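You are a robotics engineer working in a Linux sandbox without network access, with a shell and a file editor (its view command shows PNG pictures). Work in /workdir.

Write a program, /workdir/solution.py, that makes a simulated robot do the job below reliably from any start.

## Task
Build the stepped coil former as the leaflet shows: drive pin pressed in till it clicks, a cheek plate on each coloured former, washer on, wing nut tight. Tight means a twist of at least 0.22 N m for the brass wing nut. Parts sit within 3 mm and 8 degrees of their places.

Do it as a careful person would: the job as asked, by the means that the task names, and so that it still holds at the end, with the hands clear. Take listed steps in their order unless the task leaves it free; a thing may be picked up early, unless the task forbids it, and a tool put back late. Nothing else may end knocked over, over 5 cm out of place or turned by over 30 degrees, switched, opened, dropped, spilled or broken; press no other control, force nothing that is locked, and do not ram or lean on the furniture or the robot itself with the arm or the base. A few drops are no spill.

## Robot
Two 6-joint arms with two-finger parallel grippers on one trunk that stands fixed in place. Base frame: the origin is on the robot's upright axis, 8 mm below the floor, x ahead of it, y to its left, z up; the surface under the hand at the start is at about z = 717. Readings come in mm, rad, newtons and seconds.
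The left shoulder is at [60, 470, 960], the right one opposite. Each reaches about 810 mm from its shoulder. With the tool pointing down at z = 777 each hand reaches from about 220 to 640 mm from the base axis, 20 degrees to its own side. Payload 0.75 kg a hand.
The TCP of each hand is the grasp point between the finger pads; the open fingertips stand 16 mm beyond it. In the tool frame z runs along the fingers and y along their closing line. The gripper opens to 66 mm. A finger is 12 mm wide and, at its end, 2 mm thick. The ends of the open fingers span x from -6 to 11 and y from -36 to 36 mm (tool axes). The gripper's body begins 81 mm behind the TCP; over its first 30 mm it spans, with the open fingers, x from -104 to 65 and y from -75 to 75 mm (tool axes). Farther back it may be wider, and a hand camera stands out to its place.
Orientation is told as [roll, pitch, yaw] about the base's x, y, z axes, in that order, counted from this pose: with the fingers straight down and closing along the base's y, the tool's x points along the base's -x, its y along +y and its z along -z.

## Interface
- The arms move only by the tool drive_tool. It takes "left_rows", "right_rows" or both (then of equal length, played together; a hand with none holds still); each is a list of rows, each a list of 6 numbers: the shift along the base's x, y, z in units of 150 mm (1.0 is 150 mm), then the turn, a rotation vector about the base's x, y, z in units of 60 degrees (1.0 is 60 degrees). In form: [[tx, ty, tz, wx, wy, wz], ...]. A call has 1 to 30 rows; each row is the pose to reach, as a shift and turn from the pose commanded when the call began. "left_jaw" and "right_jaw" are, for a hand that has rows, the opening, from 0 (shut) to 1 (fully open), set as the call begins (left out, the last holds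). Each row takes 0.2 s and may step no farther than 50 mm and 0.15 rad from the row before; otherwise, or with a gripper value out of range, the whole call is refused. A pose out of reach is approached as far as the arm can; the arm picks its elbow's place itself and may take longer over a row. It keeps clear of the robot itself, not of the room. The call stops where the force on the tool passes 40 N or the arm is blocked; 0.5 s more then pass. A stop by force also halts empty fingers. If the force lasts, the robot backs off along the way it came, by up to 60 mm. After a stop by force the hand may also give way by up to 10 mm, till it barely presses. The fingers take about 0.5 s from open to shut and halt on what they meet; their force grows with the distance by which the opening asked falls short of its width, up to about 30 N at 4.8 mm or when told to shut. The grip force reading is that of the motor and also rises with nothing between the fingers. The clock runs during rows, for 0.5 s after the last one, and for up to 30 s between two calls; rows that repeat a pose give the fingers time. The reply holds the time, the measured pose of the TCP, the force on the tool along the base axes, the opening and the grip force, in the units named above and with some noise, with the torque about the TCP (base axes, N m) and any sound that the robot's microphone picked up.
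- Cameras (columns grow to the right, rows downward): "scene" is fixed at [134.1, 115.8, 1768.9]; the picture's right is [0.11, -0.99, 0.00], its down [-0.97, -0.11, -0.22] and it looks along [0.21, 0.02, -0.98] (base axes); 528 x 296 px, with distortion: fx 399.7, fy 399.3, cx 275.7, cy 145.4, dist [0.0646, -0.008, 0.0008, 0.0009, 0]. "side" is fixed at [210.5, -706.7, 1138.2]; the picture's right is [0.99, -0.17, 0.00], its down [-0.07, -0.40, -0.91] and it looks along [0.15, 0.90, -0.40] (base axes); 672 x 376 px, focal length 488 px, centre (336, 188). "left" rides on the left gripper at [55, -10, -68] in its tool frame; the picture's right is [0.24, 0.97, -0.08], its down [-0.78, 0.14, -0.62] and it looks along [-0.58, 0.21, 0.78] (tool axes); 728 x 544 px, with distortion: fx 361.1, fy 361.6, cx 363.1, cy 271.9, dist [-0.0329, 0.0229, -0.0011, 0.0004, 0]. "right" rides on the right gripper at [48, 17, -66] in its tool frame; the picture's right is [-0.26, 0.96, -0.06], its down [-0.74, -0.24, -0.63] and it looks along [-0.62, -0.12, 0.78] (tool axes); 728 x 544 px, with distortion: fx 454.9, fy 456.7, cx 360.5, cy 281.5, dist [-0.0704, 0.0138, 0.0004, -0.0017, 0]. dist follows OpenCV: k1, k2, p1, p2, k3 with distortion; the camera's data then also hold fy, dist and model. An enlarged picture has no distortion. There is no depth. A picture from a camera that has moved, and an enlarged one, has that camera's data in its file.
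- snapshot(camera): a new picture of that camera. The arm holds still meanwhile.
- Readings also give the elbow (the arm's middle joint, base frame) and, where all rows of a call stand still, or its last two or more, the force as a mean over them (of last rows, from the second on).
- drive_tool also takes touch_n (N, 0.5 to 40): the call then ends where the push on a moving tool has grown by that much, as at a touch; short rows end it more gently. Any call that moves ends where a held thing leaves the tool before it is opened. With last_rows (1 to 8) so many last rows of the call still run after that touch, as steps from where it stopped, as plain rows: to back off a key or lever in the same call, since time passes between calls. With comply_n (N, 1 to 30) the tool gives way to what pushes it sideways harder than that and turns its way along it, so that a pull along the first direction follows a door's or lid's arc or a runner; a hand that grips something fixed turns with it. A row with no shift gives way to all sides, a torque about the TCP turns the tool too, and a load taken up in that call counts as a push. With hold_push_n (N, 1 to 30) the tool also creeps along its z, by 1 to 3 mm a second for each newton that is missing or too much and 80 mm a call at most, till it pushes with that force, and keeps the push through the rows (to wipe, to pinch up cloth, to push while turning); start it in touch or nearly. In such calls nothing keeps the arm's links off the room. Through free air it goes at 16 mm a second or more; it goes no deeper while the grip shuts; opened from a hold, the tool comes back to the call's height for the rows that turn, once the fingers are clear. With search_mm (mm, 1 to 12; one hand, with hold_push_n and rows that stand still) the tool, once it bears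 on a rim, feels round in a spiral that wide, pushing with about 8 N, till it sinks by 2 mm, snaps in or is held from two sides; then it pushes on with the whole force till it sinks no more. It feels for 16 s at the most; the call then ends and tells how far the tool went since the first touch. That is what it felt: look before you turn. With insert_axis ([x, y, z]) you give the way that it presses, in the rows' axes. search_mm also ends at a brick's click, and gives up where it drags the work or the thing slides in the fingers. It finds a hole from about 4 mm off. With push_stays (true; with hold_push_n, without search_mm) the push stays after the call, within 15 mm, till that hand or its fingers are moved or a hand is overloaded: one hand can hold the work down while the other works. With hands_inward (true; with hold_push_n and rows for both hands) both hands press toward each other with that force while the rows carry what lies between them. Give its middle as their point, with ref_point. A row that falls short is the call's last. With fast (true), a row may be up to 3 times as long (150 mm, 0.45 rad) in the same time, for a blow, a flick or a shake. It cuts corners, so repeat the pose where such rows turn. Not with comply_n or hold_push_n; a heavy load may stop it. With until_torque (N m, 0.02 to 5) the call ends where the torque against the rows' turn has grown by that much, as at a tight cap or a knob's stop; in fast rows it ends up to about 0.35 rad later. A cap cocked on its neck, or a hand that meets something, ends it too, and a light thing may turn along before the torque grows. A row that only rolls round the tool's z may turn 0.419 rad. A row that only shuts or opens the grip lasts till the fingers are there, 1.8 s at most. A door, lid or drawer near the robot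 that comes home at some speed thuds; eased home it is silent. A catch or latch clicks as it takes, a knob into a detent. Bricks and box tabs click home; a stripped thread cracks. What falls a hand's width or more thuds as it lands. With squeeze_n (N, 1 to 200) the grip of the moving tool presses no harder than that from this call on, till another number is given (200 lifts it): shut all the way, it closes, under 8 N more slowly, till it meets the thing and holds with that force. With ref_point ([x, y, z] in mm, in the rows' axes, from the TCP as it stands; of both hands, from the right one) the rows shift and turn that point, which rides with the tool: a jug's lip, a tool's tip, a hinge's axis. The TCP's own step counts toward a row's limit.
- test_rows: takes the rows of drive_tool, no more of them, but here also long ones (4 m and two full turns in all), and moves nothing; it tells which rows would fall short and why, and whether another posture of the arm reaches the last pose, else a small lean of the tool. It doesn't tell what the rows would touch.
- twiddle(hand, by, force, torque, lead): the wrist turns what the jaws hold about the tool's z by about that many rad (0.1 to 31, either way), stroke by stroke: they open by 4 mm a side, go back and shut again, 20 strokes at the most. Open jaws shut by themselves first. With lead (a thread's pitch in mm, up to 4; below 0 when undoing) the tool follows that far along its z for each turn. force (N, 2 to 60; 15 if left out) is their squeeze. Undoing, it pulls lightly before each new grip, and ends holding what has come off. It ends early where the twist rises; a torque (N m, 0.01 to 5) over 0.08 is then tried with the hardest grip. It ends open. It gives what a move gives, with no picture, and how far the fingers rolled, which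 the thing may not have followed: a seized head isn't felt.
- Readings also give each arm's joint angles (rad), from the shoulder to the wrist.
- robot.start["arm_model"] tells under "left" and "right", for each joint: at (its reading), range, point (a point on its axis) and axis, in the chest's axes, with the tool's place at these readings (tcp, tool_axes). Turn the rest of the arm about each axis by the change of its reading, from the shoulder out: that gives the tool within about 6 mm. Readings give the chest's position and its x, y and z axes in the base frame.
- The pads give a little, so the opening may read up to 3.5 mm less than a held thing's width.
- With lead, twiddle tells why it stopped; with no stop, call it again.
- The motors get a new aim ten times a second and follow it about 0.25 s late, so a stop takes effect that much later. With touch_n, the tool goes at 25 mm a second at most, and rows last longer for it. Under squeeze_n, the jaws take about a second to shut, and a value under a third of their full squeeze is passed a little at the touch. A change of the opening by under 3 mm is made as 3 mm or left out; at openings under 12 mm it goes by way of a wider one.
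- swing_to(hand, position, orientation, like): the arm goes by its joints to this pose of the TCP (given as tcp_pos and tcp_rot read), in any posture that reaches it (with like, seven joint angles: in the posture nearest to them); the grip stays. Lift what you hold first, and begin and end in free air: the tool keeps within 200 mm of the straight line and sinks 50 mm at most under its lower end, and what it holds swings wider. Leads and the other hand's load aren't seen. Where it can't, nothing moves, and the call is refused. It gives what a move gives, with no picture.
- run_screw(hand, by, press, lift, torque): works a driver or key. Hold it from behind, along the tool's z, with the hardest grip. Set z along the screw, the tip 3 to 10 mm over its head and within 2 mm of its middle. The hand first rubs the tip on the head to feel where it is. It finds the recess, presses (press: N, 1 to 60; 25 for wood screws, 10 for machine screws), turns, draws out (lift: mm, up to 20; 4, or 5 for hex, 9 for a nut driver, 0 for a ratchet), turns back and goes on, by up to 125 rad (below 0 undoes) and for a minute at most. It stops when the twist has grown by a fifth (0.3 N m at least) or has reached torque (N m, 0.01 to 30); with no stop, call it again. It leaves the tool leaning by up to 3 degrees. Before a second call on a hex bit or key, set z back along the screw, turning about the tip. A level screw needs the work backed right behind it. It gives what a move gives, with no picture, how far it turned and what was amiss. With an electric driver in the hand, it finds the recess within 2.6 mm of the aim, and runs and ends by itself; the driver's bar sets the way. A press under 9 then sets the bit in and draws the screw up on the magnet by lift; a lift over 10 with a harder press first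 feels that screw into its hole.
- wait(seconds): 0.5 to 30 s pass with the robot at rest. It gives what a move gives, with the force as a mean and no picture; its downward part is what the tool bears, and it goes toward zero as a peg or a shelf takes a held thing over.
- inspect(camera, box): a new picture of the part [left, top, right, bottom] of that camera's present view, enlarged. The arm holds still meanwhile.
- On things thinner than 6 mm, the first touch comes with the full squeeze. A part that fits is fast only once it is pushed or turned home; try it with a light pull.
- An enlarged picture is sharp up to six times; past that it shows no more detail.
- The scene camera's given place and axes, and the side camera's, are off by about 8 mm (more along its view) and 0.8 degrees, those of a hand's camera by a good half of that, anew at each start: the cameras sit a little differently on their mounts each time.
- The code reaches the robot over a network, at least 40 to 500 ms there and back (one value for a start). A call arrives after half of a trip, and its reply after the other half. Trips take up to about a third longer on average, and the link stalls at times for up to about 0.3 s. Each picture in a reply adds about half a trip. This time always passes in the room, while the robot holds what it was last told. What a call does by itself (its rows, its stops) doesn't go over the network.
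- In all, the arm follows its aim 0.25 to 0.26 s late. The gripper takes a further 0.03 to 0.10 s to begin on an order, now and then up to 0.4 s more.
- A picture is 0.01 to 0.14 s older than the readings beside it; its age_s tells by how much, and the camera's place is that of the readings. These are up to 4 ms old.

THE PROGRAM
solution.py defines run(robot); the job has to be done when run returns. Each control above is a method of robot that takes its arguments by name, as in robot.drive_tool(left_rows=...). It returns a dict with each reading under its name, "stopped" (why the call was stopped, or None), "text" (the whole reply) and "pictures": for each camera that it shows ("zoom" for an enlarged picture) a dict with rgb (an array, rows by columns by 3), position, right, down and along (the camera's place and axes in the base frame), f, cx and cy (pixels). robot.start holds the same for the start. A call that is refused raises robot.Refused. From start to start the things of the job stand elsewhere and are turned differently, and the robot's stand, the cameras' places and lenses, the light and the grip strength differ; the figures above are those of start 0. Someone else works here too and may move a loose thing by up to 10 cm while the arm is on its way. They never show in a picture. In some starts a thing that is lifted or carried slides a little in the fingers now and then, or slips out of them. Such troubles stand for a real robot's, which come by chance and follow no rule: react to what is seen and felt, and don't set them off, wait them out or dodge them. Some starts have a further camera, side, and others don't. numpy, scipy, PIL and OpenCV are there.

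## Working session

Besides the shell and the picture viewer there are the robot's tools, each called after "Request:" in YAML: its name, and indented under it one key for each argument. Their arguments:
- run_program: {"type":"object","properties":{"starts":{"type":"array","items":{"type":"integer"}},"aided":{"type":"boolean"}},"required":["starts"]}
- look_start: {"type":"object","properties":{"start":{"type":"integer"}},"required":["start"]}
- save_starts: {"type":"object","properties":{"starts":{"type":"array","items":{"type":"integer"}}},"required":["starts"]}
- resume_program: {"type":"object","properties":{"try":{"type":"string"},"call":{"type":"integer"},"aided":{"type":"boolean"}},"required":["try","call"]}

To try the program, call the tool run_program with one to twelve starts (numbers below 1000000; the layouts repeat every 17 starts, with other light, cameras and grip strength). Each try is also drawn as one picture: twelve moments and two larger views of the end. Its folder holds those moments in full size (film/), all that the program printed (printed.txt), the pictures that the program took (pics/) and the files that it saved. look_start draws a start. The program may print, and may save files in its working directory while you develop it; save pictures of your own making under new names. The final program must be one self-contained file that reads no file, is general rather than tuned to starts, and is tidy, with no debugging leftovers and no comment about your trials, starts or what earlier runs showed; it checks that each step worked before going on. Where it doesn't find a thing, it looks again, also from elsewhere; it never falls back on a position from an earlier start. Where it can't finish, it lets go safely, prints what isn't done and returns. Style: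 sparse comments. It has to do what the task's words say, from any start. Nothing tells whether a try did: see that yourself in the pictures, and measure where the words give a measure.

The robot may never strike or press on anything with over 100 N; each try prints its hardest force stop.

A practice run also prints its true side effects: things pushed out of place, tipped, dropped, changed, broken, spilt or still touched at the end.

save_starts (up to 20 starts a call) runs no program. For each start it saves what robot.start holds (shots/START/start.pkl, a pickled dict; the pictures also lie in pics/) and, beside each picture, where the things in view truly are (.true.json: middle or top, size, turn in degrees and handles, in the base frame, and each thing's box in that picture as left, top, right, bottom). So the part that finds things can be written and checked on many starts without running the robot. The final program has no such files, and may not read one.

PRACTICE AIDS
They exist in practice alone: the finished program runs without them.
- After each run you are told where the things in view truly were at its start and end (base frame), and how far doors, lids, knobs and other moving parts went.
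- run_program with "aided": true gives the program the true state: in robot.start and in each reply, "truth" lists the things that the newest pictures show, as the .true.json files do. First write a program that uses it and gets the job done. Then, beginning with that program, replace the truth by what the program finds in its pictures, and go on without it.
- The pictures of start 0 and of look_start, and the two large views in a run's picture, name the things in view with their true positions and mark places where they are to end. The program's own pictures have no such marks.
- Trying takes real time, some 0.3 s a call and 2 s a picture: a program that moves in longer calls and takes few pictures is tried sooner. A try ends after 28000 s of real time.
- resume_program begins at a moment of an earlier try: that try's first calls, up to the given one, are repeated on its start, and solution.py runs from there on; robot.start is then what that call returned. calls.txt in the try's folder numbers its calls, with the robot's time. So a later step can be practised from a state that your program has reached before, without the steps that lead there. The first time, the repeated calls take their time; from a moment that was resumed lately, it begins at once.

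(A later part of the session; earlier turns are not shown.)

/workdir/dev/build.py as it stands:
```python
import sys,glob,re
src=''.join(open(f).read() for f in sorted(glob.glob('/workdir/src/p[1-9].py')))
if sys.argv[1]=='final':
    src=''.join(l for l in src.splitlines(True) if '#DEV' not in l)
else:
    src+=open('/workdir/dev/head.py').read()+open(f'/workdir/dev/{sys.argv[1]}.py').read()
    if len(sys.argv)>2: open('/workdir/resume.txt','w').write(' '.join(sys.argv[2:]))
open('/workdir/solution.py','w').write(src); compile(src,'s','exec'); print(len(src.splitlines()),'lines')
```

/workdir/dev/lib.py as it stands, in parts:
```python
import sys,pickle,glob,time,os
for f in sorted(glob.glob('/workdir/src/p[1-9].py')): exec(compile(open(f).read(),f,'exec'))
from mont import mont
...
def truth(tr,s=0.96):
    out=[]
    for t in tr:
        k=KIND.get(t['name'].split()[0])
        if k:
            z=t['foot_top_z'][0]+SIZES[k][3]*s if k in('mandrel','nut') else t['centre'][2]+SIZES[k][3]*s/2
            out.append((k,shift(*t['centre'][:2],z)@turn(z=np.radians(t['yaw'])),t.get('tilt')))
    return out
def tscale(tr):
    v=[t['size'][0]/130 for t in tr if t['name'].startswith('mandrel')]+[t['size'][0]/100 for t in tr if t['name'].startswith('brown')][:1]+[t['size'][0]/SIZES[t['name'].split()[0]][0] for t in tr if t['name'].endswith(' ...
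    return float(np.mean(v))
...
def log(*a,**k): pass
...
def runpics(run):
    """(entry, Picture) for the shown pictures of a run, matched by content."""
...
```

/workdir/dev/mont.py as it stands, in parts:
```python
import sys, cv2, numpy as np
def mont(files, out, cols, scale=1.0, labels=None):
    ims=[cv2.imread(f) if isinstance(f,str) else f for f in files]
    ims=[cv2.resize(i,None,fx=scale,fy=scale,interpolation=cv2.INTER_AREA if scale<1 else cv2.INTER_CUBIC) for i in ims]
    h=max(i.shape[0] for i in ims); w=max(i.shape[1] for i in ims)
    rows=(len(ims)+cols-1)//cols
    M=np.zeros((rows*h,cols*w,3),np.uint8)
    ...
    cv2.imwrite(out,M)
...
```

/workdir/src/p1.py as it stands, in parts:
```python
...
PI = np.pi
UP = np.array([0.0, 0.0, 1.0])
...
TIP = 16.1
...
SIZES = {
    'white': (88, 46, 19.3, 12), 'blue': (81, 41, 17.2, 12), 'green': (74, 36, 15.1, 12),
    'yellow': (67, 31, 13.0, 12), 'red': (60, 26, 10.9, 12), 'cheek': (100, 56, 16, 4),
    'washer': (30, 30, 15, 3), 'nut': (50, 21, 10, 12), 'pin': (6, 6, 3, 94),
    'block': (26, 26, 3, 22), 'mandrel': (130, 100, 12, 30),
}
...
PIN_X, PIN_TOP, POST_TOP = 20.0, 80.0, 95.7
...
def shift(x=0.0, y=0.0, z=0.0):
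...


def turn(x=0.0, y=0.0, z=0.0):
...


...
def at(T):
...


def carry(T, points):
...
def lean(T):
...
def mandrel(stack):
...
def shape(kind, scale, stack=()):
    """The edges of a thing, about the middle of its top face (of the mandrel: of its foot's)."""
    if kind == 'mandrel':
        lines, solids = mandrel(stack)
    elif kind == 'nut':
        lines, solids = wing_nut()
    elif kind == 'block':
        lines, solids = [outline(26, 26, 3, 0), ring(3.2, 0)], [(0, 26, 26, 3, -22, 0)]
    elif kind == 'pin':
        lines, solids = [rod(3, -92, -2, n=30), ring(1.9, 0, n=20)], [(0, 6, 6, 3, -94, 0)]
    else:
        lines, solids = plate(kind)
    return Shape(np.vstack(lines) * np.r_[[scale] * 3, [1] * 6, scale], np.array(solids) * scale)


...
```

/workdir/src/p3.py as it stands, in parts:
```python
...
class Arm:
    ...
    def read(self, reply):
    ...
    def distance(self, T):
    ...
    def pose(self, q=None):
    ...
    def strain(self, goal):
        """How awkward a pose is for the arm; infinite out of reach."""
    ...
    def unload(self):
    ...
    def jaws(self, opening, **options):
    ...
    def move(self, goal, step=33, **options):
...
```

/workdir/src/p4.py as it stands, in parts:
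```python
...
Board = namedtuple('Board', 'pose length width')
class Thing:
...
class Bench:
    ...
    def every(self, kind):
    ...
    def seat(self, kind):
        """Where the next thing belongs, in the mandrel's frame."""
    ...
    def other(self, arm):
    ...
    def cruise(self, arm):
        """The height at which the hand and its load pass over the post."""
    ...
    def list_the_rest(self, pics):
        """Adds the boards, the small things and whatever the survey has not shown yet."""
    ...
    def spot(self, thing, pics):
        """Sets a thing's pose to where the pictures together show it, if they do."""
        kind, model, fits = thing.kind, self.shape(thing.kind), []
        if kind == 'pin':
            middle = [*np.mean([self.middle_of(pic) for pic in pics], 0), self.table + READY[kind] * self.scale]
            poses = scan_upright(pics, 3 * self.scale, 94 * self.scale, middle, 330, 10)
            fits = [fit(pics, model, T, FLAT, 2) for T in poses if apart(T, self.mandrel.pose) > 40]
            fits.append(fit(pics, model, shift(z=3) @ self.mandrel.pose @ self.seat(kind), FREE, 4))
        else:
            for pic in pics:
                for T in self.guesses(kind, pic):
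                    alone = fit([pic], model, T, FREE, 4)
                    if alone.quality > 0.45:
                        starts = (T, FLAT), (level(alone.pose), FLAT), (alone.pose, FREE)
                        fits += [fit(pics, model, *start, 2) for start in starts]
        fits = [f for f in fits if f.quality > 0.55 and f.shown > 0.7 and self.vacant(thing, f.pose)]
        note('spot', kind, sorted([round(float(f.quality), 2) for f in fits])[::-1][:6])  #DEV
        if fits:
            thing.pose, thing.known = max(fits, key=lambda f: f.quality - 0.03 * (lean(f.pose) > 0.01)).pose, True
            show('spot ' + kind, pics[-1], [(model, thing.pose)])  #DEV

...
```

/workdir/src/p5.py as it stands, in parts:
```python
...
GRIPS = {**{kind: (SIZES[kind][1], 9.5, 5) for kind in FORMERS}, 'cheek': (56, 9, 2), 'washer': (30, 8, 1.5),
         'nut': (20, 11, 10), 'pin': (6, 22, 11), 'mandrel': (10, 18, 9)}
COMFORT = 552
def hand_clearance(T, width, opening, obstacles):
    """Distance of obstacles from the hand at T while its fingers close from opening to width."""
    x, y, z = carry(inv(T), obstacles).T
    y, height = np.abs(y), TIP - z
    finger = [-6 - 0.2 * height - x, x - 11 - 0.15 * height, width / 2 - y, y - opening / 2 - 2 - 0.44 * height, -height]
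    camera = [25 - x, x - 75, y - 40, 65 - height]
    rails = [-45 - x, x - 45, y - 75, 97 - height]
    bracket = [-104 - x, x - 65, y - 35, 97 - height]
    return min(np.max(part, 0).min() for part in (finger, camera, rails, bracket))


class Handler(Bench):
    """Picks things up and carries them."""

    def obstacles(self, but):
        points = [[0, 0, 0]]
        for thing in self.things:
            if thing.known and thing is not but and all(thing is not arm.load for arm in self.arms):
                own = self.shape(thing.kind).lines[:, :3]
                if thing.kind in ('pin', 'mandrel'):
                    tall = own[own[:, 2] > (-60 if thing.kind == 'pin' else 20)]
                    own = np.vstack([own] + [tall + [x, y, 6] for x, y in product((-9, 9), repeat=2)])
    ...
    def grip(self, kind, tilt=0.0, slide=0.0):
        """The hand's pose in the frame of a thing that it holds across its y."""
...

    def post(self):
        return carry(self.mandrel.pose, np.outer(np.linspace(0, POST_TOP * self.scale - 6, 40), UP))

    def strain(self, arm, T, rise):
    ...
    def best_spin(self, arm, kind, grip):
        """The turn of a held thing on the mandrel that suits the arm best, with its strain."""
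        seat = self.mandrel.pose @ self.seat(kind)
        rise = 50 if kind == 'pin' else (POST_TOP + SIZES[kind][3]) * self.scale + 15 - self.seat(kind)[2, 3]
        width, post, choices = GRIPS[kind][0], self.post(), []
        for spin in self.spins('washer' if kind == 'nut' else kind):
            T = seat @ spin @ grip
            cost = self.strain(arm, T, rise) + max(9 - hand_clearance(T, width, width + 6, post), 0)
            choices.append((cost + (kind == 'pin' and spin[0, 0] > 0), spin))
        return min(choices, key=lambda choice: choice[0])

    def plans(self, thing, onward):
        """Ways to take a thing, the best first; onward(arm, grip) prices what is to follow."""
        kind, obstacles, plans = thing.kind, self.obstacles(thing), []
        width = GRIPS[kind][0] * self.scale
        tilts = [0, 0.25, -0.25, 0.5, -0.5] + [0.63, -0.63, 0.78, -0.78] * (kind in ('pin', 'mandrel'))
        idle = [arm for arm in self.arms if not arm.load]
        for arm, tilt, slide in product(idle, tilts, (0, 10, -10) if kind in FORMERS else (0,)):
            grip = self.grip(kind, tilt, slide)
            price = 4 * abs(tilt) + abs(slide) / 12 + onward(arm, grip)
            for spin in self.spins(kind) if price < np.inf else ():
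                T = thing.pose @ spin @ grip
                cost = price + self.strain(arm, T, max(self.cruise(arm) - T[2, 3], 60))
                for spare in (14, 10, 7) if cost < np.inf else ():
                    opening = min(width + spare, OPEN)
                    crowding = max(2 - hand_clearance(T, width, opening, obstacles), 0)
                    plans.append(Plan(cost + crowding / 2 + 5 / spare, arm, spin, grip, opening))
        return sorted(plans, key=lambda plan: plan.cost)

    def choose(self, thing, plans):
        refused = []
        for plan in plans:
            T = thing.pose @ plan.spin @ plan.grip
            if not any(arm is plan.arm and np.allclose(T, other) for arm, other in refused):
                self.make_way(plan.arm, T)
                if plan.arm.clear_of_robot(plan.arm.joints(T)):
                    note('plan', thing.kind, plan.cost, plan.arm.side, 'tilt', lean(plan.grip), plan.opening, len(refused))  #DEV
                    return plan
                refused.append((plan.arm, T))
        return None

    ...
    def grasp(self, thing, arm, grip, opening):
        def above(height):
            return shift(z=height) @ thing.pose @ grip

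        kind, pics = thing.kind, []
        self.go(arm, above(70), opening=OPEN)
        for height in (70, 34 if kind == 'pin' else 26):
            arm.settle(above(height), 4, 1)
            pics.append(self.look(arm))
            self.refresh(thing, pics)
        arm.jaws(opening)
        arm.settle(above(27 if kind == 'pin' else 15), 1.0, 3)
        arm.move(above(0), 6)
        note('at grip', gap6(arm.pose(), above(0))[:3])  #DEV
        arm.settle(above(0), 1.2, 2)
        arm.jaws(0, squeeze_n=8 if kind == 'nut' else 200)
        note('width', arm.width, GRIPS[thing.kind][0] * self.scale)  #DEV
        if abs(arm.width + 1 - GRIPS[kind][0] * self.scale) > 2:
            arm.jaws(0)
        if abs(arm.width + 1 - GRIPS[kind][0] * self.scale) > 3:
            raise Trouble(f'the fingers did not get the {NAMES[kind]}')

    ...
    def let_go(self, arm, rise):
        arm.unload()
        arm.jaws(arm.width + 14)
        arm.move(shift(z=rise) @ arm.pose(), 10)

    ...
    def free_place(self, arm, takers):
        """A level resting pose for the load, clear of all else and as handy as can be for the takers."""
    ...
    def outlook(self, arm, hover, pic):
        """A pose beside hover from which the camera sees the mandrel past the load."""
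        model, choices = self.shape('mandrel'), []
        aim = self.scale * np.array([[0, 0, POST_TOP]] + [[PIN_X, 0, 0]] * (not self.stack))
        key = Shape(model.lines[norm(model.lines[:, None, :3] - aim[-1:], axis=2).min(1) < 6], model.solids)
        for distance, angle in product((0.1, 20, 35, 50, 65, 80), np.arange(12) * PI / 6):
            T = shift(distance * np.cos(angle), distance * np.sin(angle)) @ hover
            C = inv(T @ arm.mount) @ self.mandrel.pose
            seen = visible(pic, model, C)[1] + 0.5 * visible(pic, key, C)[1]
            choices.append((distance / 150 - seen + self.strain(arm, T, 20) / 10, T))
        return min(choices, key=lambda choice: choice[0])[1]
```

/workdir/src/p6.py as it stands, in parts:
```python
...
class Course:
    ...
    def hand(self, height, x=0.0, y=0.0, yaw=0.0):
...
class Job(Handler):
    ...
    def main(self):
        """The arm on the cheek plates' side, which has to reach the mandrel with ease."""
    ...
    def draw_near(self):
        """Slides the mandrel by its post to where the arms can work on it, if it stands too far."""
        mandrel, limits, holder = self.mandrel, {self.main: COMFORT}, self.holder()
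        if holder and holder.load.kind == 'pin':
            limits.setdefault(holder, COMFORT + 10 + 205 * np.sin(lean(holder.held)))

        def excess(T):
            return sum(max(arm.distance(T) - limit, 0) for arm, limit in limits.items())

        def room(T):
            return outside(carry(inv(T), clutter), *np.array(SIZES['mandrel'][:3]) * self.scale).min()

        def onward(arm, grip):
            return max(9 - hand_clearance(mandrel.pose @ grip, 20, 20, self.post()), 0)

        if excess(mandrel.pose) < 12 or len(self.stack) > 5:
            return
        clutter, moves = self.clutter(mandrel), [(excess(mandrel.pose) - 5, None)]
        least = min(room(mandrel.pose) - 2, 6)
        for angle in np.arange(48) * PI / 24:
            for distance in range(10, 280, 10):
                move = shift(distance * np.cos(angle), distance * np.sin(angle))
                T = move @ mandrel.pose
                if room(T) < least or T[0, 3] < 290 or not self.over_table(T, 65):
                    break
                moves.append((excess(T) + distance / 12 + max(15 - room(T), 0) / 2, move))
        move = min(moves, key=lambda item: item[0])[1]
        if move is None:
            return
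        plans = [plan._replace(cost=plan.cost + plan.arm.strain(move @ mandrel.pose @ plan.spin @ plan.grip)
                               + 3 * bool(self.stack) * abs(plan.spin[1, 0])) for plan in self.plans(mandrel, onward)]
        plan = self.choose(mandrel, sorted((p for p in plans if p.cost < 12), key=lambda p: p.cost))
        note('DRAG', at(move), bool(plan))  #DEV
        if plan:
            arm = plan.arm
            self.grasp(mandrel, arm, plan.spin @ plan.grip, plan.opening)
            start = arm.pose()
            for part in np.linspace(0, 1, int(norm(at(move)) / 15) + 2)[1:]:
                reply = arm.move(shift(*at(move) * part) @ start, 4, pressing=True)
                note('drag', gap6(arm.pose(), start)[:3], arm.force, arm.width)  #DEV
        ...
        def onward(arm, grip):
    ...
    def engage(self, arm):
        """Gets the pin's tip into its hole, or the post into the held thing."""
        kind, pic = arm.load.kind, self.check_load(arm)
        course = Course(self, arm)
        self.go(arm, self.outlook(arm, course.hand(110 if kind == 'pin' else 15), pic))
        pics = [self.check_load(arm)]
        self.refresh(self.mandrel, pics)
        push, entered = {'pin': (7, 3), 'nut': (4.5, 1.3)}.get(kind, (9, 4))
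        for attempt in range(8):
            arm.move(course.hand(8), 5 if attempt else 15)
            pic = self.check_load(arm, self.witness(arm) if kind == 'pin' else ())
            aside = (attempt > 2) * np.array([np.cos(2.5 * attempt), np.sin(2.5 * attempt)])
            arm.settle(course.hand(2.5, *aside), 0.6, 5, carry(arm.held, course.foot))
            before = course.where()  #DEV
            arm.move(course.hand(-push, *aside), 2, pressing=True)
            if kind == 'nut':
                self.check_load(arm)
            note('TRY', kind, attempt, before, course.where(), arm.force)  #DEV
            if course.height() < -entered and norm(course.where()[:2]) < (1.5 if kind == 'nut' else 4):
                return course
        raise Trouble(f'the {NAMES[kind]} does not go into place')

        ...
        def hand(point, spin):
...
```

```bash
cd /workdir/dev; cat >> lib.py <<'E'
class Fake:
    def __init__(s,k): s.start=pickle.load(open(f'/workdir/shots/{k}/start.pkl','rb'))
    def test_rows(s,**k): return {'text':''}
def jobat(run,tag=None):
    S=[pickle.loads(e['st']) for e in pickle.load(open(f'/workdir/runs/{run}/log.pkl','rb')) if e['tag']=='state']
    st=[s for s in S if tag in(None,s['tag'])][0]; j=Job(Fake(int(run.split('start')[1])%17)); j.__dict__.update(st['job'])
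    j.things=[Thing(d['kind'],d['pose'],d.get('known',True)) for d in st['things']]
    for a,d in zip(j.arms,st['arms']): a.__dict__.update(d)
    j.make_way=lambda *a:None
    return j
E
cat > w4.py <<'E'
from lib import *
import __main__
ims=[]
for run in ('008_start0','008_start5','008_start6'):
    j=jobat(run); P=[p for e,p in runpics(run) if e['name']=='survey']
    for p in P: p.arm=j.arms[p.f!=P[0].f]
    old={t.kind:t.pose for t in j.things}; j.things=[t for t in j.things if t.kind not in('washer','block','nut','pin','red')]; j.things.remove(j.every('cheek')[0])
    t0=time.time(); j.list_the_rest(P); print(time.time()-t0,[np.r_[at(b.pose),b[1:]] for b in j.boards])
    print([(t.kind,t.known,round(norm(at(t.pose)-at(old[t.kind])),1),round(lean(t.pose)*57,1)) for t in j.things[-6:]])
    for t in j.things:
        if t.kind in('pin','red','nut'):
            t0=time.time(); pl=j.plans(t,lambda a,g:j.best_spin(a,t.kind,g)[0]); print(t.kind,round(time.time()-t0,1),[(round(p.cost,2),p.arm.side,round(lean(p.grip),2)) for p in pl[:1]])
    a=j.arms[1]; a.load=j.every('red')[0]; a.held=inv(j.grip('red')); t0=time.time(); j.free_place(a,j.arms); print(time.time()-t0); a.load=None
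    j.grasp=lambda *a:1/0
    try: j.draw_near()
    except ZeroDivisionError: pass
E
python3 w4.py 2>&1 | cut -c1-260
```

```text
spot block [0.85, 0.85, 0.85, 0.85, 0.85, 0.85]
spot nut [0.87, 0.86, 0.86, 0.86, 0.86, 0.86]
spot pin [0.63]
spot red [0.92, 0.92, 0.92, 0.92, 0.92, 0.92]
spot washer [0.98, 0.98, 0.98, 0.98, 0.98, 0.98]
spot cheek [0.95, 0.95, 0.95, 0.95, 0.95, 0.95]
73.9739580154419 [array([335.68, -74.79, 725.33, 258.73, 239.15]), array([299.53, 411.25, 725.33, 250.55, 283.75])]
[('block', True, np.float64(0.0), np.float64(0.0)), ('nut', True, np.float64(0.1), np.float64(0.0)), ('pin', True, np.float64(0.1), np.float64(0.1)), ('red', True, np.float64(0.1), np.float64(0.0)), ('washer', True, np.float64(0.0), np.float64(0.0)), ('cheek',
nut 0.7 [(np.float64(2.86), 'left', np.float64(0.5))]
pin 1.8 [(np.float64(7.31), 'left', np.float64(0.63))]
red 0.3 [(np.float64(2.89), 'left', np.float64(0.5))]
place 0.26586979842974856 [305.   -24.   736.76] -2.617993877991495
3.1954708099365234
spot block [0.69, 0.69, 0.69, 0.69, 0.68, 0.68]
spot nut [0.61, 0.6, 0.59, 0.58]
spot pin [0.6]
spot red [0.68, 0.68, 0.68, 0.68, 0.68, 0.68]
spot washer [1.0, 1.0, 1.0, 1.0, 1.0, 1.0]
spot cheek [0.78, 0.78, 0.78, 0.78, 0.78, 0.78]
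56.77182149887085 [array([ 404.82, -244.5 ,  707.83,  284.51,  250.06]), array([396.08, 287.78, 707.83, 264.11, 247.95])]
[('block', True, np.float64(0.0), np.float64(0.0)), ('nut', True, np.float64(0.2), np.float64(0.1)), ('pin', True, np.float64(1.2), np.float64(0.0)), ('red', True, np.float64(0.1), np.float64(0.0)), ('washer', True, np.float64(0.0), np.float64(0.0)), ('cheek',
nut 0.5 [(np.float64(22.18), 'right', np.float64(0.5))]
pin 1.5 [(np.float64(4.95), 'right', np.float64(0.25))]
red 0.1 [(np.float64(7.64), 'right', np.float64(0.5))]
place 0.004626034035649871 [305.   -12.   711.79] 0.0
2.6407294273376465
plan mandrel 2.641851871401855 right tilt 0.4999999999999999 23.9 0
DRAG [-95.26  55.     0.  ] True
spot block [0.63, 0.61, 0.61, 0.61, 0.6, 0.6]
spot nut [0.87, 0.87, 0.86, 0.86, 0.86, 0.86]
spot pin []
spot red [1.0, 1.0, 1.0, 1.0, 1.0, 1.0]
spot washer [0.68, 0.68, 0.68, 0.68, 0.68, 0.68]
spot cheek [0.96, 0.96, 0.96, 0.96, 0.96, 0.96]
60.04682803153992 [array([ 293.76, -231.64,  715.54,  268.3 ,  247.23]), array([292.27, 256.43, 715.54, 291.69, 245.7 ])]
[('block', True, np.float64(124.0), np.float64(0.0)), ('nut', True, np.float64(0.1), np.float64(0.1)), ('pin', False, np.float64(152.3), np.float64(0.0)), ('red', True, np.float64(0.2), np.float64(0.0)), ('washer', True, np.float64(0.0), np.float64(0.0)), ('ch
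nut 1.0 [(np.float64(1.15), 'right', np.float64(0.0))]
pin 3.0 [(np.float64(2.43), 'right', np.float64(0.25))]
red 0.4 [(np.float64(1.97), 'right', np.float64(0.0))]
place 0.05820684168353342 [269.    24.   719.46] 1.0471975511965976
2.664705514907837
```

```bash
cd /workdir/dev; grep -h " spot" ../runs/008*/notes.txt ../runs/007*/notes.txt 2>/dev/null| cut -c1-110 | grep -E "pin|washer|nut"; cat > w5.py <<'E'
from lib import *
def truejob(k,flip=0):
    th={}
    for f in glob.glob(f'/workdir/shots/{k}/pics/*.true.json'):
        for t in json.load(open(f))['things']: th[(t['name'],tuple(t.get('centre',[0])))]=t
    th=list(th.values()); s=tscale(th); j=Job(Fake(k)); j.scale=round(s,3); j.things=[Thing(a,T) for a,T,_ in truth(th,s)]
    j.mandrel.pose=j.mandrel.pose@turn(z=PI*flip); j.table=j.mandrel.pose[2,3]-30*s; j.make_way=lambda *a:None
    return j
if __name__=='__main__':
  for k in range(17):
    for flip in (0,):
        j=truejob(k,flip); t=j.every('pin')
        if not t: print(k,'no pin'); continue
        t=t[0]; pl=j.plans(t,lambda a,g:j.best_spin(a,'pin',g)[0]); out=[]
        for a in j.arms:
            for p in [p for p in pl if p.arm is a][:1]:
                c,sp=j.best_spin(a,'pin',p.grip); T=j.mandrel.pose@j.seat('pin')@sp@p.grip; G=t.pose@p.spin@p.grip
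                out.append(f"{a.side} {p.cost:.1f} tilt {np.arcsin(p.grip[0,2]):.2f} seat {c:.1f} clr {hand_clearance(T,6,12,j.post()):.1f} pick {a.strain(G):.1f}/{j.strain(a,G,j.cruise(a)-G[2,3]):.1f} hi {a.strain(shift(z=140)@G):.1f} {a.strain(shift(z=130)@T):.1f}")
        print(k,flip,' | '.join(out))
E
python3 w5.py
```

```text
44 spot washer [0.98, 0.98, 0.98, 0.98, 0.98, 0.98, 0.97, 0.61, 0.41, 0.37, 0.37, 0.37, 0.36, 0.33, 0.32, 0.31
44 spot nut [0.87, 0.87, 0.87, 0.87, 0.87, 0.87, 0.87, 0.39, 0.38, 0.34, 0.32, 0.31, 0.28, 0.27, 0.27, 0.27, 0
44 spot pin [0.74, 0.42, 0.38, 0.36, 0.32, 0.32, 0.29]
44 spot washer [1.0, 1.0, 1.0, 1.0, 1.0, 1.0, 1.0, 1.0, 0.45, 0.45, 0.43, 0.41, 0.41, 0.4, 0.38, 0.3, 0.3, 0.2
44 spot nut [0.66, 0.65, 0.31, 0.29, 0.29, 0.29, 0.29, 0.27, 0.27, 0.26, 0.24, 0.23, 0.22, 0.22, 0.21, 0.19, 0
44 spot pin [0.78, 0.54, 0.33, 0.26]
46 spot washer [1.0, 1.0, 1.0, 1.0, 0.4, 0.4, 0.4, 0.4, 0.37, 0.37, 0.35, 0.35, 0.32, 0.28, 0.28, 0.24, 0.24, 
46 spot nut [0.89, 0.89, 0.89, 0.89, 0.89, 0.89, 0.89, 0.49, 0.37, 0.37, 0.29, 0.29, 0.29, 0.26, 0.25, 0.25, 0
46 spot pin [0.69, 0.52, 0.46, 0.36, 0.35, 0.33]
0 0 left 7.5 tilt 0.63 seat 3.7 clr 5.7 pick 0.5/0.9 hi 2.8 0.4 | right 12.2 tilt -0.78 seat 8.7 clr 3.0 pick 0.0/0.0 hi 0.0 inf
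1 0 right 7.6 tilt -0.25 seat 6.2 clr 3.0 pick 0.0/0.0 hi 0.0 1.0
2 0 left 9.3 tilt 0.78 seat 4.7 clr 4.9 pick 1.1/1.1 hi 1.8 0.5 | right 9.0 tilt -0.63 seat 6.1 clr 5.2 pick 0.0/0.0 hi 0.0 3.1
3 0 right 8.9 tilt -0.50 seat 6.5 clr 3.0 pick 0.0/0.0 hi 0.0 1.8
4 0 right 8.2 tilt -0.78 seat 4.7 clr 6.2 pick 0.0/0.0 hi inf 1.9
5 0 right 5.3 tilt 0.50 seat 2.6 clr 6.4 pick 0.3/0.3 hi 0.3 0.0
6 0 right 2.5 tilt 0.25 seat 0.9 clr 8.2 pick 0.2/0.2 hi 0.2 0.1
7 0 right 9.5 tilt -0.63 seat 6.6 clr 3.0 pick 0.0/0.0 hi 0.0 1.7
8 0 left 6.0 tilt -0.50 seat 3.2 clr 6.9 pick 0.3/0.4 hi 1.6 0.1
9 0 left 5.4 tilt 0.50 seat 3.0 clr 6.4 pick 0.0/0.1 hi 0.8 0.3
10 0 left 8.7 tilt 0.50 seat 5.4 clr 4.9 pick 0.5/1.0 hi 2.9 0.3
11 0 left 9.7 tilt 0.78 seat 5.5 clr 4.3 pick 0.7/0.7 hi 0.7 2.0 | right 8.1 tilt -0.63 seat 5.2 clr 5.4 pick 0.0/0.0 hi 0.0 2.0
12 0 right 3.1 tilt -0.25 seat 1.7 clr 8.4 pick 0.0/0.0 hi 0.0 0.2
13 0 left 9.6 tilt 0.78 seat 5.4 clr 4.2 pick 0.7/0.7 hi 1.0 0.5 | right 16.1 tilt -0.78 seat 12.6 clr -2.6 pick 0.0/0.0 hi inf inf
14 0 left 8.6 tilt -0.63 seat 3.8 clr 6.4 pick 1.5/1.9 hi inf 0.2 | right 11.4 tilt -0.78 seat 7.9 clr 1.6 pick 0.0/0.0 hi 0.0 0.4
15 0 left 9.8 tilt 0.63 seat 6.8 clr 2.9 pick 0.1/0.1 hi 0.9 2.2
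16 0 right 2.7 tilt -0.25 seat 1.4 clr 9.2 pick 0.0/0.0 hi 0.0 2.0
```

```bash
cd /workdir; cat > dev/ed.py <<'E'
def sub(f,a,b):
    f='/workdir/src/'+f+'.py'; s=open(f).read(); assert s.count(a)==1,(f,a,s.count(a)); open(f,'w').write(s.replace(a,b))
def cut(f,a,b,new):
    """replace from marker a up to (not including) marker b (None: to the end)"""
    f='/workdir/src/'+f+'.py'; s=open(f).read(); assert s.count(a)==1,(f,a,s.count(a)); i=s.index(a); k=len(s) if b is None else s.index(b,i+1); open(f,'w').write(s[:i]+new+s[k:])
E
cd dev; python3 - <<'E'
from ed import *
cut('p5',"    x, y, z = carry(inv(T), obstacles).T","\n\nclass Handler",'''    x, y, z = carry(inv(T), obstacles).T
    y, height = np.abs(y), TIP - z
    finger = [np.maximum(-1.6 - 0.347 * height - x, x - 8.44 - 0.202 * height),
              np.maximum(width / 2 - y, y - opening / 2 - 1.68 - 0.435 * height), -height]
    camera = [np.abs(x - 50) - 25, y - 40, 65 - height]
    rails = [np.abs(x) - 45, y - 75, 97 - height]
    bracket = [np.abs(x + 20) - 85, y - 35, 97 - height]
    gaps = np.array([finger, camera, rails, bracket])
    return np.min(norm(np.maximum(gaps, 0), axis=1) + np.minimum(gaps.max(1), 0))
''')
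sub('p5',"'pin': (6, 22, 11)","'pin': (6, 14, 7)")
sub('p5',"""    def post(self):
        return carry(self.mandrel.pose, np.outer(np.linspace(0, POST_TOP * self.scale - 6, 40), UP))
""","""    def near_post(self, T, width):
        \"\"\"The price of how close the hand at T comes to the post.\"\"\"
        axis = carry(self.mandrel.pose, np.outer(np.linspace(0, POST_TOP * self.scale - 3, 40), UP))
        return max(7.5 - hand_clearance(T, width, width + 3, axis), 0) ** 2 / 2
""")
sub('p5',"""        seat = self.mandrel.pose @ self.seat(kind)
        rise = 50 if kind == 'pin' else (POST_TOP + SIZES[kind][3]) * self.scale + 15 - self.seat(kind)[2, 3]
        width, post, choices = GRIPS[kind][0], self.post(), []
""","""        seat, choices = self.mandrel.pose @ self.seat(kind) @ shift(z=4 * (kind == 'pin')), []
        rise = 45 if kind == 'pin' else POST_TOP * self.scale + 35 - self.seat(kind)[2, 3]
""")
sub('p5',"max(9 - hand_clearance(T, width, width + 6, post), 0)","self.near_post(T, GRIPS[kind][0] - 1)")
sub('p5',"max(2 - hand_clearance(T, width, opening, obstacles), 0)","max(3.5 - hand_clearance(T, width, opening, obstacles), 0)")
sub('p5',"for height in (70, 34 if kind == 'pin' else 26):","for height in (70, 26):")
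sub('p5',"above(27 if kind == 'pin' else 15)","above(18 if kind == 'pin' else 15)")
sub('p5',"""        arm.unload()
        arm.jaws(arm.width + 14)
""","""        arm.jaws(arm.width + (8 if arm.unload().kind == 'pin' else 14))
""")
sub('p5',"""            choices.append((distance / 150 - seen + self.strain(arm, T, 20) / 10, T))
""","""            cost = distance / 150 - seen + self.strain(arm, T, self.cruise(arm) - T[2, 3]) / 10
            way = np.linspace(at(T @ arm.held), at(hover @ arm.held), 30) - at(self.mandrel.pose)
            choices.append((cost + 9 * (not self.stack and norm(way[:, :2], axis=1).min() < 15), T))
""")
sub('p6',"course.hand(110 if kind == 'pin' else 15)","course.hand(60 if kind == 'pin' else 15)")
sub('p6',"""        for attempt in range(8):
            arm.move(course.hand(8), 5 if attempt else 15)
            pic = self.check_load""","""        if kind == 'pin':
            arm.move(course.hand(30), 15)
        for attempt in range(8):
            arm.move(course.hand(8), 5 if attempt else 15)
            self.check_load""")
cut('p6',"        mandrel, limits, holder =","        def room(T)",'''        mandrel, second = self.mandrel, self.other(self.main)

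        def excess(T):
            beyond = second.distance(T) - COMFORT
            if second.load and not self.stack:
                beyond -= 180 * np.sin(lean(second.held))
            else:
                beyond = min(beyond, 60)
            return max(self.main.distance(T) - COMFORT, 0) + 0.8 * max(beyond, 0)

''')
sub('p6',"""        def onward(arm, grip):
            return max(9 - hand_clearance(mandrel.pose @ grip, 20, 20, self.post()), 0)

        if excess(mandrel.pose) < 12 or""","""        def onward(arm, grip):
            return self.near_post(mandrel.pose @ grip, 20)

        if excess(mandrel.pose) < 15 or""")
sub('p6',"excess(mandrel.pose) - 5, None","excess(mandrel.pose) - 15, None")
E
python3 - <<'E'
s=open('/workdir/dev/w5.py').read()
s=s.replace("hand_clearance(T,6,12,j.post())","j.near_post(T,5)").replace("    return j\n","""    for n,d in(('former board',(250,232)),('cheek board',(280,250))):
        b=[t for t in th if t['name']==n]
        j.boards.append(Board(shift(*b[0]['centre'])@turn(z=np.radians(b[0]['yaw'])),*b[0]['size'][:2]) if b else Board(shift(*np.mean([at(t.pose) for t in j.things if t.kind in('cheek','washer')],0)),250,280))
    return j
""").replace("        t=t[0]; pl","""        import lib; mv=[]; lib.note=lambda *a: mv.append(a); j.grasp=lambda *a:1/0
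        try: j.draw_near()
        except ZeroDivisionError: print('   ',mv[-2][2:5],mv[-1]); j.mandrel.pose=shift(*mv[-1][1])@j.mandrel.pose
        t=t[0]; pl""").replace("(0,):","(0,1):").replace("print('   ',mv[-2][2:5],mv[-1])","flip or print('   ',round(mv[-2][2],1),mv[-2][3],mv[-1][1])").replace(" hi {a.strain(shift(z=140)@G):.1f} {a.strain(shift(z=130)@T):.1f}","").replace("{a.strain(G):.1f}/","")
open('/workdir/dev/w5.py','w').write(s)
E
python3 w5.py
```

```text
0 0 left 4.0 tilt 0.63 seat 0.4 clr 0.0 pick 0.7 | right 11.3 tilt -0.78 seat 7.8 clr 12.8 pick 0.0
0 1 left 3.9 tilt 0.63 seat 0.3 clr 0.0 pick 0.7 | right 3.1 tilt 0.50 seat 0.5 clr 0.0 pick 0.3
    0.4 left [-23.8  -18.26   0.  ]
1 0 right 1.2 tilt 0.00 seat 0.8 clr 1.4 pick 0.0
1 1 right 0.4 tilt 0.00 seat 0.1 clr 1.4 pick 0.0
2 0 left 4.7 tilt 0.78 seat 0.4 clr 0.0 pick 0.9 | right 3.9 tilt 0.63 seat 0.8 clr 0.0 pick 0.3
2 1 left 4.8 tilt 0.78 seat 0.4 clr 0.0 pick 0.9 | right 54.2 tilt 0.78 seat 50.4 clr 61.1 pick 0.3
    1.4 left [-115.91  -31.06    0.  ]
3 0 right 0.9 tilt 0.00 seat 0.6 clr 1.1 pick 0.0
3 1 right 0.4 tilt 0.00 seat 0.0 clr 1.1 pick 0.0
4 0 right 3.9 tilt 0.63 seat 0.8 clr 0.0 pick 0.3
4 1 right 54.1 tilt -0.78 seat 50.6 clr 62.0 pick 0.0
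    3.3 left [-170.    0.    0.]
5 0 right 0.4 tilt 0.00 seat 0.0 clr 0.7 pick 0.0
5 1 right 2.8 tilt 0.00 seat 2.4 clr 0.0 pick 0.0
6 0 right 0.5 tilt 0.00 seat 0.2 clr 0.8 pick 0.0
6 1 right 3.9 tilt 0.00 seat 3.5 clr 0.8 pick 0.0
    1.8 left [-158.63  -20.88    0.  ]
7 0 right 1.6 tilt 0.00 seat 1.2 clr 0.7 pick 0.0
7 1 right 0.4 tilt 0.00 seat 0.0 clr 0.7 pick 0.0
8 0 left 2.9 tilt 0.50 seat 0.3 clr 0.0 pick 0.2
8 1 left 3.0 tilt 0.50 seat 0.4 clr 0.4 pick 0.2
9 0 left 2.7 tilt 0.50 seat 0.3 clr 0.0 pick 0.0 | right 18.5 tilt -0.78 seat 15.0 clr 12.5 pick 0.0
9 1 left 2.7 tilt 0.50 seat 0.3 clr 0.0 pick 0.0 | right 4.2 tilt 0.63 seat 1.0 clr 0.0 pick 0.3
10 0 left 3.6 tilt 0.63 seat 0.5 clr 0.0 pick 0.2 | right 14.1 tilt 0.78 seat 10.3 clr 12.7 pick 0.3
10 1 left 3.4 tilt 0.63 seat 0.3 clr 0.0 pick 0.2 | right 4.5 tilt 0.78 seat 0.7 clr 0.0 pick 0.3
11 0 left 4.7 tilt 0.78 seat 0.5 clr 0.0 pick 0.7 | right 3.4 tilt 0.63 seat 0.3 clr 0.0 pick 0.3
11 1 left 4.7 tilt 0.78 seat 0.5 clr 0.0 pick 0.7 | right 13.4 tilt -0.78 seat 9.9 clr 12.4 pick 0.0
    0.4 right [-51.96  30.     0.  ]
12 0 right 0.5 tilt 0.00 seat 0.1 clr 1.2 pick 0.1
12 1 right 0.5 tilt 0.00 seat 0.1 clr 1.2 pick 0.1
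13 0 left 4.6 tilt -0.78 seat 0.3 clr 0.0 pick 0.8 | right 8.3 tilt -0.78 seat 4.8 clr 0.0 pick 0.1
13 1 left 4.5 tilt 0.78 seat 0.4 clr 0.0 pick 0.6 | right 4.2 tilt 0.63 seat 1.0 clr 0.0 pick 0.3
14 0 left 4.6 tilt 0.78 seat 0.4 clr 0.0 pick 0.8 | right 4.0 tilt -0.78 seat 0.5 clr 0.0 pick 0.0
14 1 left 4.6 tilt 0.78 seat 0.4 clr 0.0 pick 0.8 | right 2.8 tilt 0.50 seat 0.2 clr 0.0 pick 0.3
15 0 left 3.6 tilt 0.63 seat 0.6 clr 2.0 pick 0.1
15 1 left 3.4 tilt 0.63 seat 0.4 clr 0.0 pick 0.1 | right 8.1 tilt -0.78 seat 4.5 clr 0.0 pick 0.1
    0.4 left [-64.67 -26.79   0.  ]
16 0 right 0.4 tilt 0.00 seat 0.0 clr 0.7 pick 0.0
16 1 right 0.8 tilt 0.00 seat 0.5 clr 0.7 pick 0.0
```

```bash
cd /workdir/dev; python3 - <<'E'
from ed import *
sub('p4',"f.quality > 0.55 and f.shown","f.quality > 0.52 and f.shown")
sub('p5',"            if not any(arm is plan.arm and","            if plan.cost < 14 and not any(arm is plan.arm and")
sub('p6',"sorted((p for p in plans if p.cost < 12), key=lambda p: p.cost)","sorted(plans, key=lambda plan: plan.cost)")
E
cd ..; python3 dev/build.py full
```

```text
1624 lines
```

Request:
run_program:
  starts: [0,3,8,16]

```text
start 0: the program ran to its end; ended at 146 s after 48 calls; force stops 0; side effects: none; picture: runs/030_start0/film.png
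truly, at the start (base frame, mm): mandrel foot middle [371.0, 133.0, 777.0], turned 21.0 degrees; white former middle [279.0, 23.0, 731.0], turned -151.0 degrees; brown cheek plate middle [357.0, 507.0, 737.0], turned 4.0 degrees; blue former middle [382.0, 17.0, 731.0], turned -143.0 degrees; brown cheek plate middle [364.0, 417.0, 737.0], turned 4.0 degrees; green former middle [308.0, -109.0, 731.0], turned -61.0 degrees; brown cheek plate middle [371.0, 326.0, 737.0], turned 4.0 degrees; yellow former middle [305.0, -230.0, 723.0], turned -146.0 degrees; brown cheek plate middle [228.0, 499.0, 737.0], turned 12.0 degrees; red former middle [362.0, -98.0, 731.0], turned 142.0 degrees; brown cheek plate middle [241.0, 407.0, 737.0], turned -176.0 degrees; wide washer middle [248.0, 317.0, 736.0], turned 92.0 degrees; drive pin middle [305.0, -175.0, 770.0], turned 123.0 degrees; brass wing nut middle [249.0, -136.0, 736.0], turned 75.0 degrees; former board middle [337.0, -76.0, 732.0], turned -92.0 degrees; cheek board middle [303.0, 412.0, 726.0], turned -86.0 degrees
truly, at the end (base frame, mm): mandrel foot middle [371.0, 133.0, 777.0], turned 21.0 degrees; white former middle [279.0, 23.0, 731.0], turned -151.0 degrees; brown cheek plate middle [357.0, 507.0, 737.0], turned 4.0 degrees; blue former middle [382.0, 17.0, 731.0], turned -143.0 degrees; brown cheek plate middle [364.0, 417.0, 737.0], turned 4.0 degrees; green former middle [308.0, -109.0, 731.0], turned -61.0 degrees; brown cheek plate middle [371.0, 326.0, 737.0], turned 4.0 degrees; yellow former middle [305.0, -230.0, 723.0], turned -146.0 degrees; brown cheek plate middle [228.0, 499.0, 737.0], turned 12.0 degrees; red former middle [362.0, -98.0, 731.0], turned 142.0 degrees; brown cheek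 plate middle [241.0, 407.0, 737.0], turned -176.0 degrees; wide washer middle [248.0, 317.0, 736.0], turned 92.0 degrees; drive pin middle [305.0, -175.0, 770.0], turned 123.0 degrees; brass wing nut middle [249.0, -136.0, 736.0], turned 75.0 degrees; cheek board middle [303.0, 412.0, 726.0], turned -86.0 degrees; copper wire middle [563.0, 565.0, 726.0]
self.main_side = int(np.argmin([arm.distance(self.boards[1].pose) for arm in self.arms])); checkpoint(self, 'survey')  #DEV
                                                                                                              ~~~~~~~~~~^^^^^^^^^^^^^^^^
  File "solution.py", line 1605, in checkpoint
    LOG.append(dict(tag='state', st=pickle.dumps(st), call=NCALL[0])); note('CHECKPOINT', tag, 't', CLOCK[0], 'cpu', time.process_time())
                                    ~~~~~~~~~~~~^^^^
_pickle.PicklingError: Can't pickle <class '<run_path>.Board'>: import of module '<run_path>' failed

start 3: the program ran to its end; ended at 148 s after 48 calls; force stops 0; side effects: none; picture: runs/030_start3/film.png
truly, at the start (base frame, mm): mandrel foot middle [456.0, 36.0, 760.0], turned 29.0 degrees; white former middle [458.0, -105.0, 713.0], turned 93.0 degrees; brown cheek plate middle [384.0, 385.0, 717.0], turned 6.0 degrees; blue former middle [329.0, -148.0, 713.0], turned 102.0 degrees; brown cheek plate middle [393.0, 298.0, 717.0], turned 6.0 degrees; green former middle [335.0, -234.0, 713.0], turned -56.0 degrees; brown cheek plate middle [402.0, 212.0, 717.0], turned 6.0 degrees; yellow former middle [423.0, -352.0, 713.0], turned -18.0 degrees; brown cheek plate middle [269.0, 379.0, 717.0], turned -19.0 degrees; red former middle [436.0, -287.0, 713.0], turned -53.0 degrees; brown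 cheek plate middle [280.0, 287.0, 717.0], turned -1.0 degrees; wide washer middle [286.0, 200.0, 717.0], turned 110.0 degrees; drive pin middle [335.0, -322.0, 752.0], turned -173.0 degrees; brass wing nut middle [359.0, -373.0, 711.0], turned -90.0 degrees; former board middle [381.0, -227.0, 714.0], turned -87.0 degrees; cheek board middle [335.0, 292.0, 708.0], turned -84.0 degrees
truly, at the end (base frame, mm): mandrel foot middle [456.0, 36.0, 760.0], turned 29.0 degrees; white former middle [458.0, -105.0, 713.0], turned 93.0 degrees; brown cheek plate middle [384.0, 385.0, 717.0], turned 6.0 degrees; blue former middle [329.0, -148.0, 713.0], turned 102.0 degrees; brown cheek plate middle [393.0, 298.0, 717.0], turned 6.0 degrees; green former middle [335.0, -234.0, 713.0], turned -56.0 degrees; brown cheek plate middle [402.0, 212.0, 717.0], turned 6.0 degrees; yellow former middle [423.0, -352.0, 713.0], turned -18.0 degrees; brown cheek plate middle [269.0, 379.0, 717.0], turned -19.0 degrees; red former middle [436.0, -287.0, 713.0], turned -53.0 degrees; brown cheek plate middle [280.0, 287.0, 717.0], turned -1.0 degrees; wide washer middle [286.0, 200.0, 717.0], turned 110.0 degrees; drive pin middle [335.0, -322.0, 752.0], turned -173.0 degrees; brass wing nut middle [359.0, -373.0, 711.0], turned -90.0 degrees; cheek board middle [335.0, 292.0, 708.0], turned -84.0 degrees; former board middle [381.0, -227.0, 714.0], turned -87.0 degrees
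self.main_side = int(np.argmin([arm.distance(self.boards[1].pose) for arm in self.arms])); checkpoint(self, 'survey')  #DEV
                                                                                                              ~~~~~~~~~~^^^^^^^^^^^^^^^^
  File "solution.py", line 1605, in checkpoint
    LOG.append(dict(tag='state', st=pickle.dumps(st), call=NCALL[0])); note('CHECKPOINT', tag, 't', CLOCK[0], 'cpu', time.process_time())
                                    ~~~~~~~~~~~~^^^^
_pickle.PicklingError: Can't pickle <class '<run_path>.Board'>: import of module '<run_path>' failed

start 8: the program ran to its end; ended at 143 s after 48 calls; force stops 0; side effects: none; picture: runs/030_start8/film.png
truly, at the start (base frame, mm): mandrel foot middle [358.0, 235.0, 772.0], turned -12.0 degrees; white former middle [390.0, 89.0, 725.0], turned 101.0 degrees; brown cheek plate middle [366.0, 571.0, 729.0], turned 5.0 degrees; blue former middle [313.0, 36.0, 725.0], turned -178.0 degrees; brown cheek plate middle [373.0, 477.0, 729.0], turned 5.0 degrees; green former middle [336.0, -38.0, 725.0], turned -143.0 degrees; brown cheek plate middle [381.0, 383.0, 729.0], turned 5.0 degrees; yellow former middle [417.0, -12.0, 725.0], turned -31.0 degrees; brown cheek plate middle [251.0, 566.0, 729.0], turned 13.0 degrees; red former middle [363.0, -147.0, 725.0], turned -12.0 degrees; brown cheek plate middle [255.0, 465.0, 729.0], turned 11.0 degrees; wide washer middle [263.0, 374.0, 728.0], turned -87.0 degrees; drive pin middle [364.0, -115.0, 765.0], turned 65.0 degrees; brass wing nut middle [309.0, -102.0, 730.0], turned -75.0 degrees; former board middle [385.0, -28.0, 726.0], turned -85.0 degrees; cheek board middle [314.0, 473.0, 719.0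], turned -85.0 degrees
truly, at the end (base frame, mm): mandrel foot middle [358.0, 235.0, 772.0], turned -12.0 degrees; white former middle [390.0, 89.0, 725.0], turned 101.0 degrees; brown cheek plate middle [366.0, 571.0, 729.0], turned 5.0 degrees; blue former middle [313.0, 36.0, 725.0], turned -178.0 degrees; brown cheek plate middle [373.0, 477.0, 729.0], turned 5.0 degrees; green former middle [336.0, -38.0, 725.0], turned -143.0 degrees; brown cheek plate middle [381.0, 383.0, 729.0], turned 5.0 degrees; yellow former middle [417.0, -12.0, 725.0], turned -31.0 degrees; brown cheek plate middle [251.0, 566.0, 729.0], turned 13.0 degrees; red former middle [363.0, -147.0, 725.0], turned -12.0 degrees; brown cheek plate middle [255.0, 465.0, 729.0], turned 11.0 degrees; wide washer middle [263.0, 374.0, 728.0], turned -87.0 degrees; drive pin middle [364.0, -115.0, 765.0], turned 65.0 degrees; brass wing nut middle [309.0, -102.0, 730.0], turned -75.0 degrees; cheek board middle [314.0, 473.0, 719.0], turned -85.0 degrees; copper wire middle [583.0, 628.0, 720.0]
self.main_side = int(np.argmin([arm.distance(self.boards[1].pose) for arm in self.arms])); checkpoint(self, 'survey')  #DEV
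                                                                                                              ~~~~~~~~~~^^^^^^^^^^^^^^^^
  File "solution.py", line 1605, in checkpoint
    LOG.append(dict(tag='state', st=pickle.dumps(st), call=NCALL[0])); note('CHECKPOINT', tag, 't', CLOCK[0], 'cpu', time.process_time())
                                    ~~~~~~~~~~~~^^^^
_pickle.PicklingError: Can't pickle <class '<run_path>.Board'>: import of module '<run_path>' failed

start 16: the program ran to its end; ended at 144 s after 49 calls; force stops 0; side effects: none; picture: runs/030_start16/film.png
truly, at the start (base frame, mm): mandrel foot middle [384.0, 43.0, 766.0], turned -73.0 degrees; white former middle [347.0, -109.0, 718.0], turned -38.0 degrees; brown cheek plate middle [399.0, 389.0, 722.0], turned 1.0 degrees; blue former middle [269.0, -145.0, 718.0], turned 168.0 degrees; brown cheek plate middle [400.0, 298.0, 722.0], turned 1.0 degrees; green former middle [275.0, -228.0, 718.0], turned 94.0 degrees; brown cheek plate middle [401.0, 207.0, 722.0], turned 1.0 degrees; yellow former middle [412.0, -292.0, 718.0], turned 169.0 degrees; brown cheek plate middle [273.0, 389.0, 722.0], turned -2.0 degrees; red former middle [401.0, -193.0, 718.0], turned 72.0 degrees; brown cheek plate middle [281.0, 293.0, 722.0], turned 9.0 degrees; wide washer middle [278.0, 205.0, 722.0], turned 86.0 degrees; drive pin middle [322.0, -284.0, 758.0], turned 36.0 degrees; brass wing nut middle [295.0, -330.0, 723.0], turned 132.0 degrees; former board middle [336.0, -213.0, 719.0], turned -87.0 degrees; cheek board middle [339.0, 297.0, 712.0], turned -89.0 degrees
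truly, at the end (base frame, mm): mandrel foot middle [384.0, 43.0, 766.0], turned -73.0 degrees; white former middle [347.0, -109.0, 718.0], turned -38.0 degrees; brown cheek plate middle [399.0, 389.0, 722.0], turned 1.0 degrees; blue former middle [269.0, -145.0, 718.0], turned 168.0 degrees; brown cheek plate middle [400.0, 298.0, 722.0], turned 1.0 degrees; green former middle [275.0, -228.0, 718.0], turned 94.0 degrees; brown cheek plate middle [401.0, 207.0, 722.0], turned 1.0 degrees; yellow former middle [412.0, -292.0, 718.0], turned 169.0 degrees; brown cheek plate middle [273.0, 389.0, 722.0], turned -2.0 degrees; red former middle [401.0, -193.0, 718.0], turned 72.0 degrees; brown cheek plate middle [281.0, 293.0, 722.0], turned 9.0 degrees; wide washer middle [278.0, 205.0, 722.0], turned 86.0 degrees; drive pin middle [322.0, -284.0, 758.0], turned 36.0 degrees; brass wing nut middle [295.0, -330.0, 723.0], turned 132.0 degrees; cheek board middle [339.0, 297.0, 712.0], turned -89.0 degrees; former board middle [336.0, -213.0, 719.0], turned -87.0 degrees
self.main_side = int(np.argmin([arm.distance(self.boards[1].pose) for arm in self.arms])); checkpoint(self, 'survey')  #DEV
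                                                                                                              ~~~~~~~~~~^^^^^^^^^^^^^^^^
  File "solution.py", line 1605, in checkpoint
    LOG.append(dict(tag='state', st=pickle.dumps(st), call=NCALL[0])); note('CHECKPOINT', tag, 't', CLOCK[0], 'cpu', time.process_time())
                                    ~~~~~~~~~~~~^^^^
_pickle.PicklingError: Can't pickle <class '<run_path>.Board'>: import of module '<run_path>' failed
```

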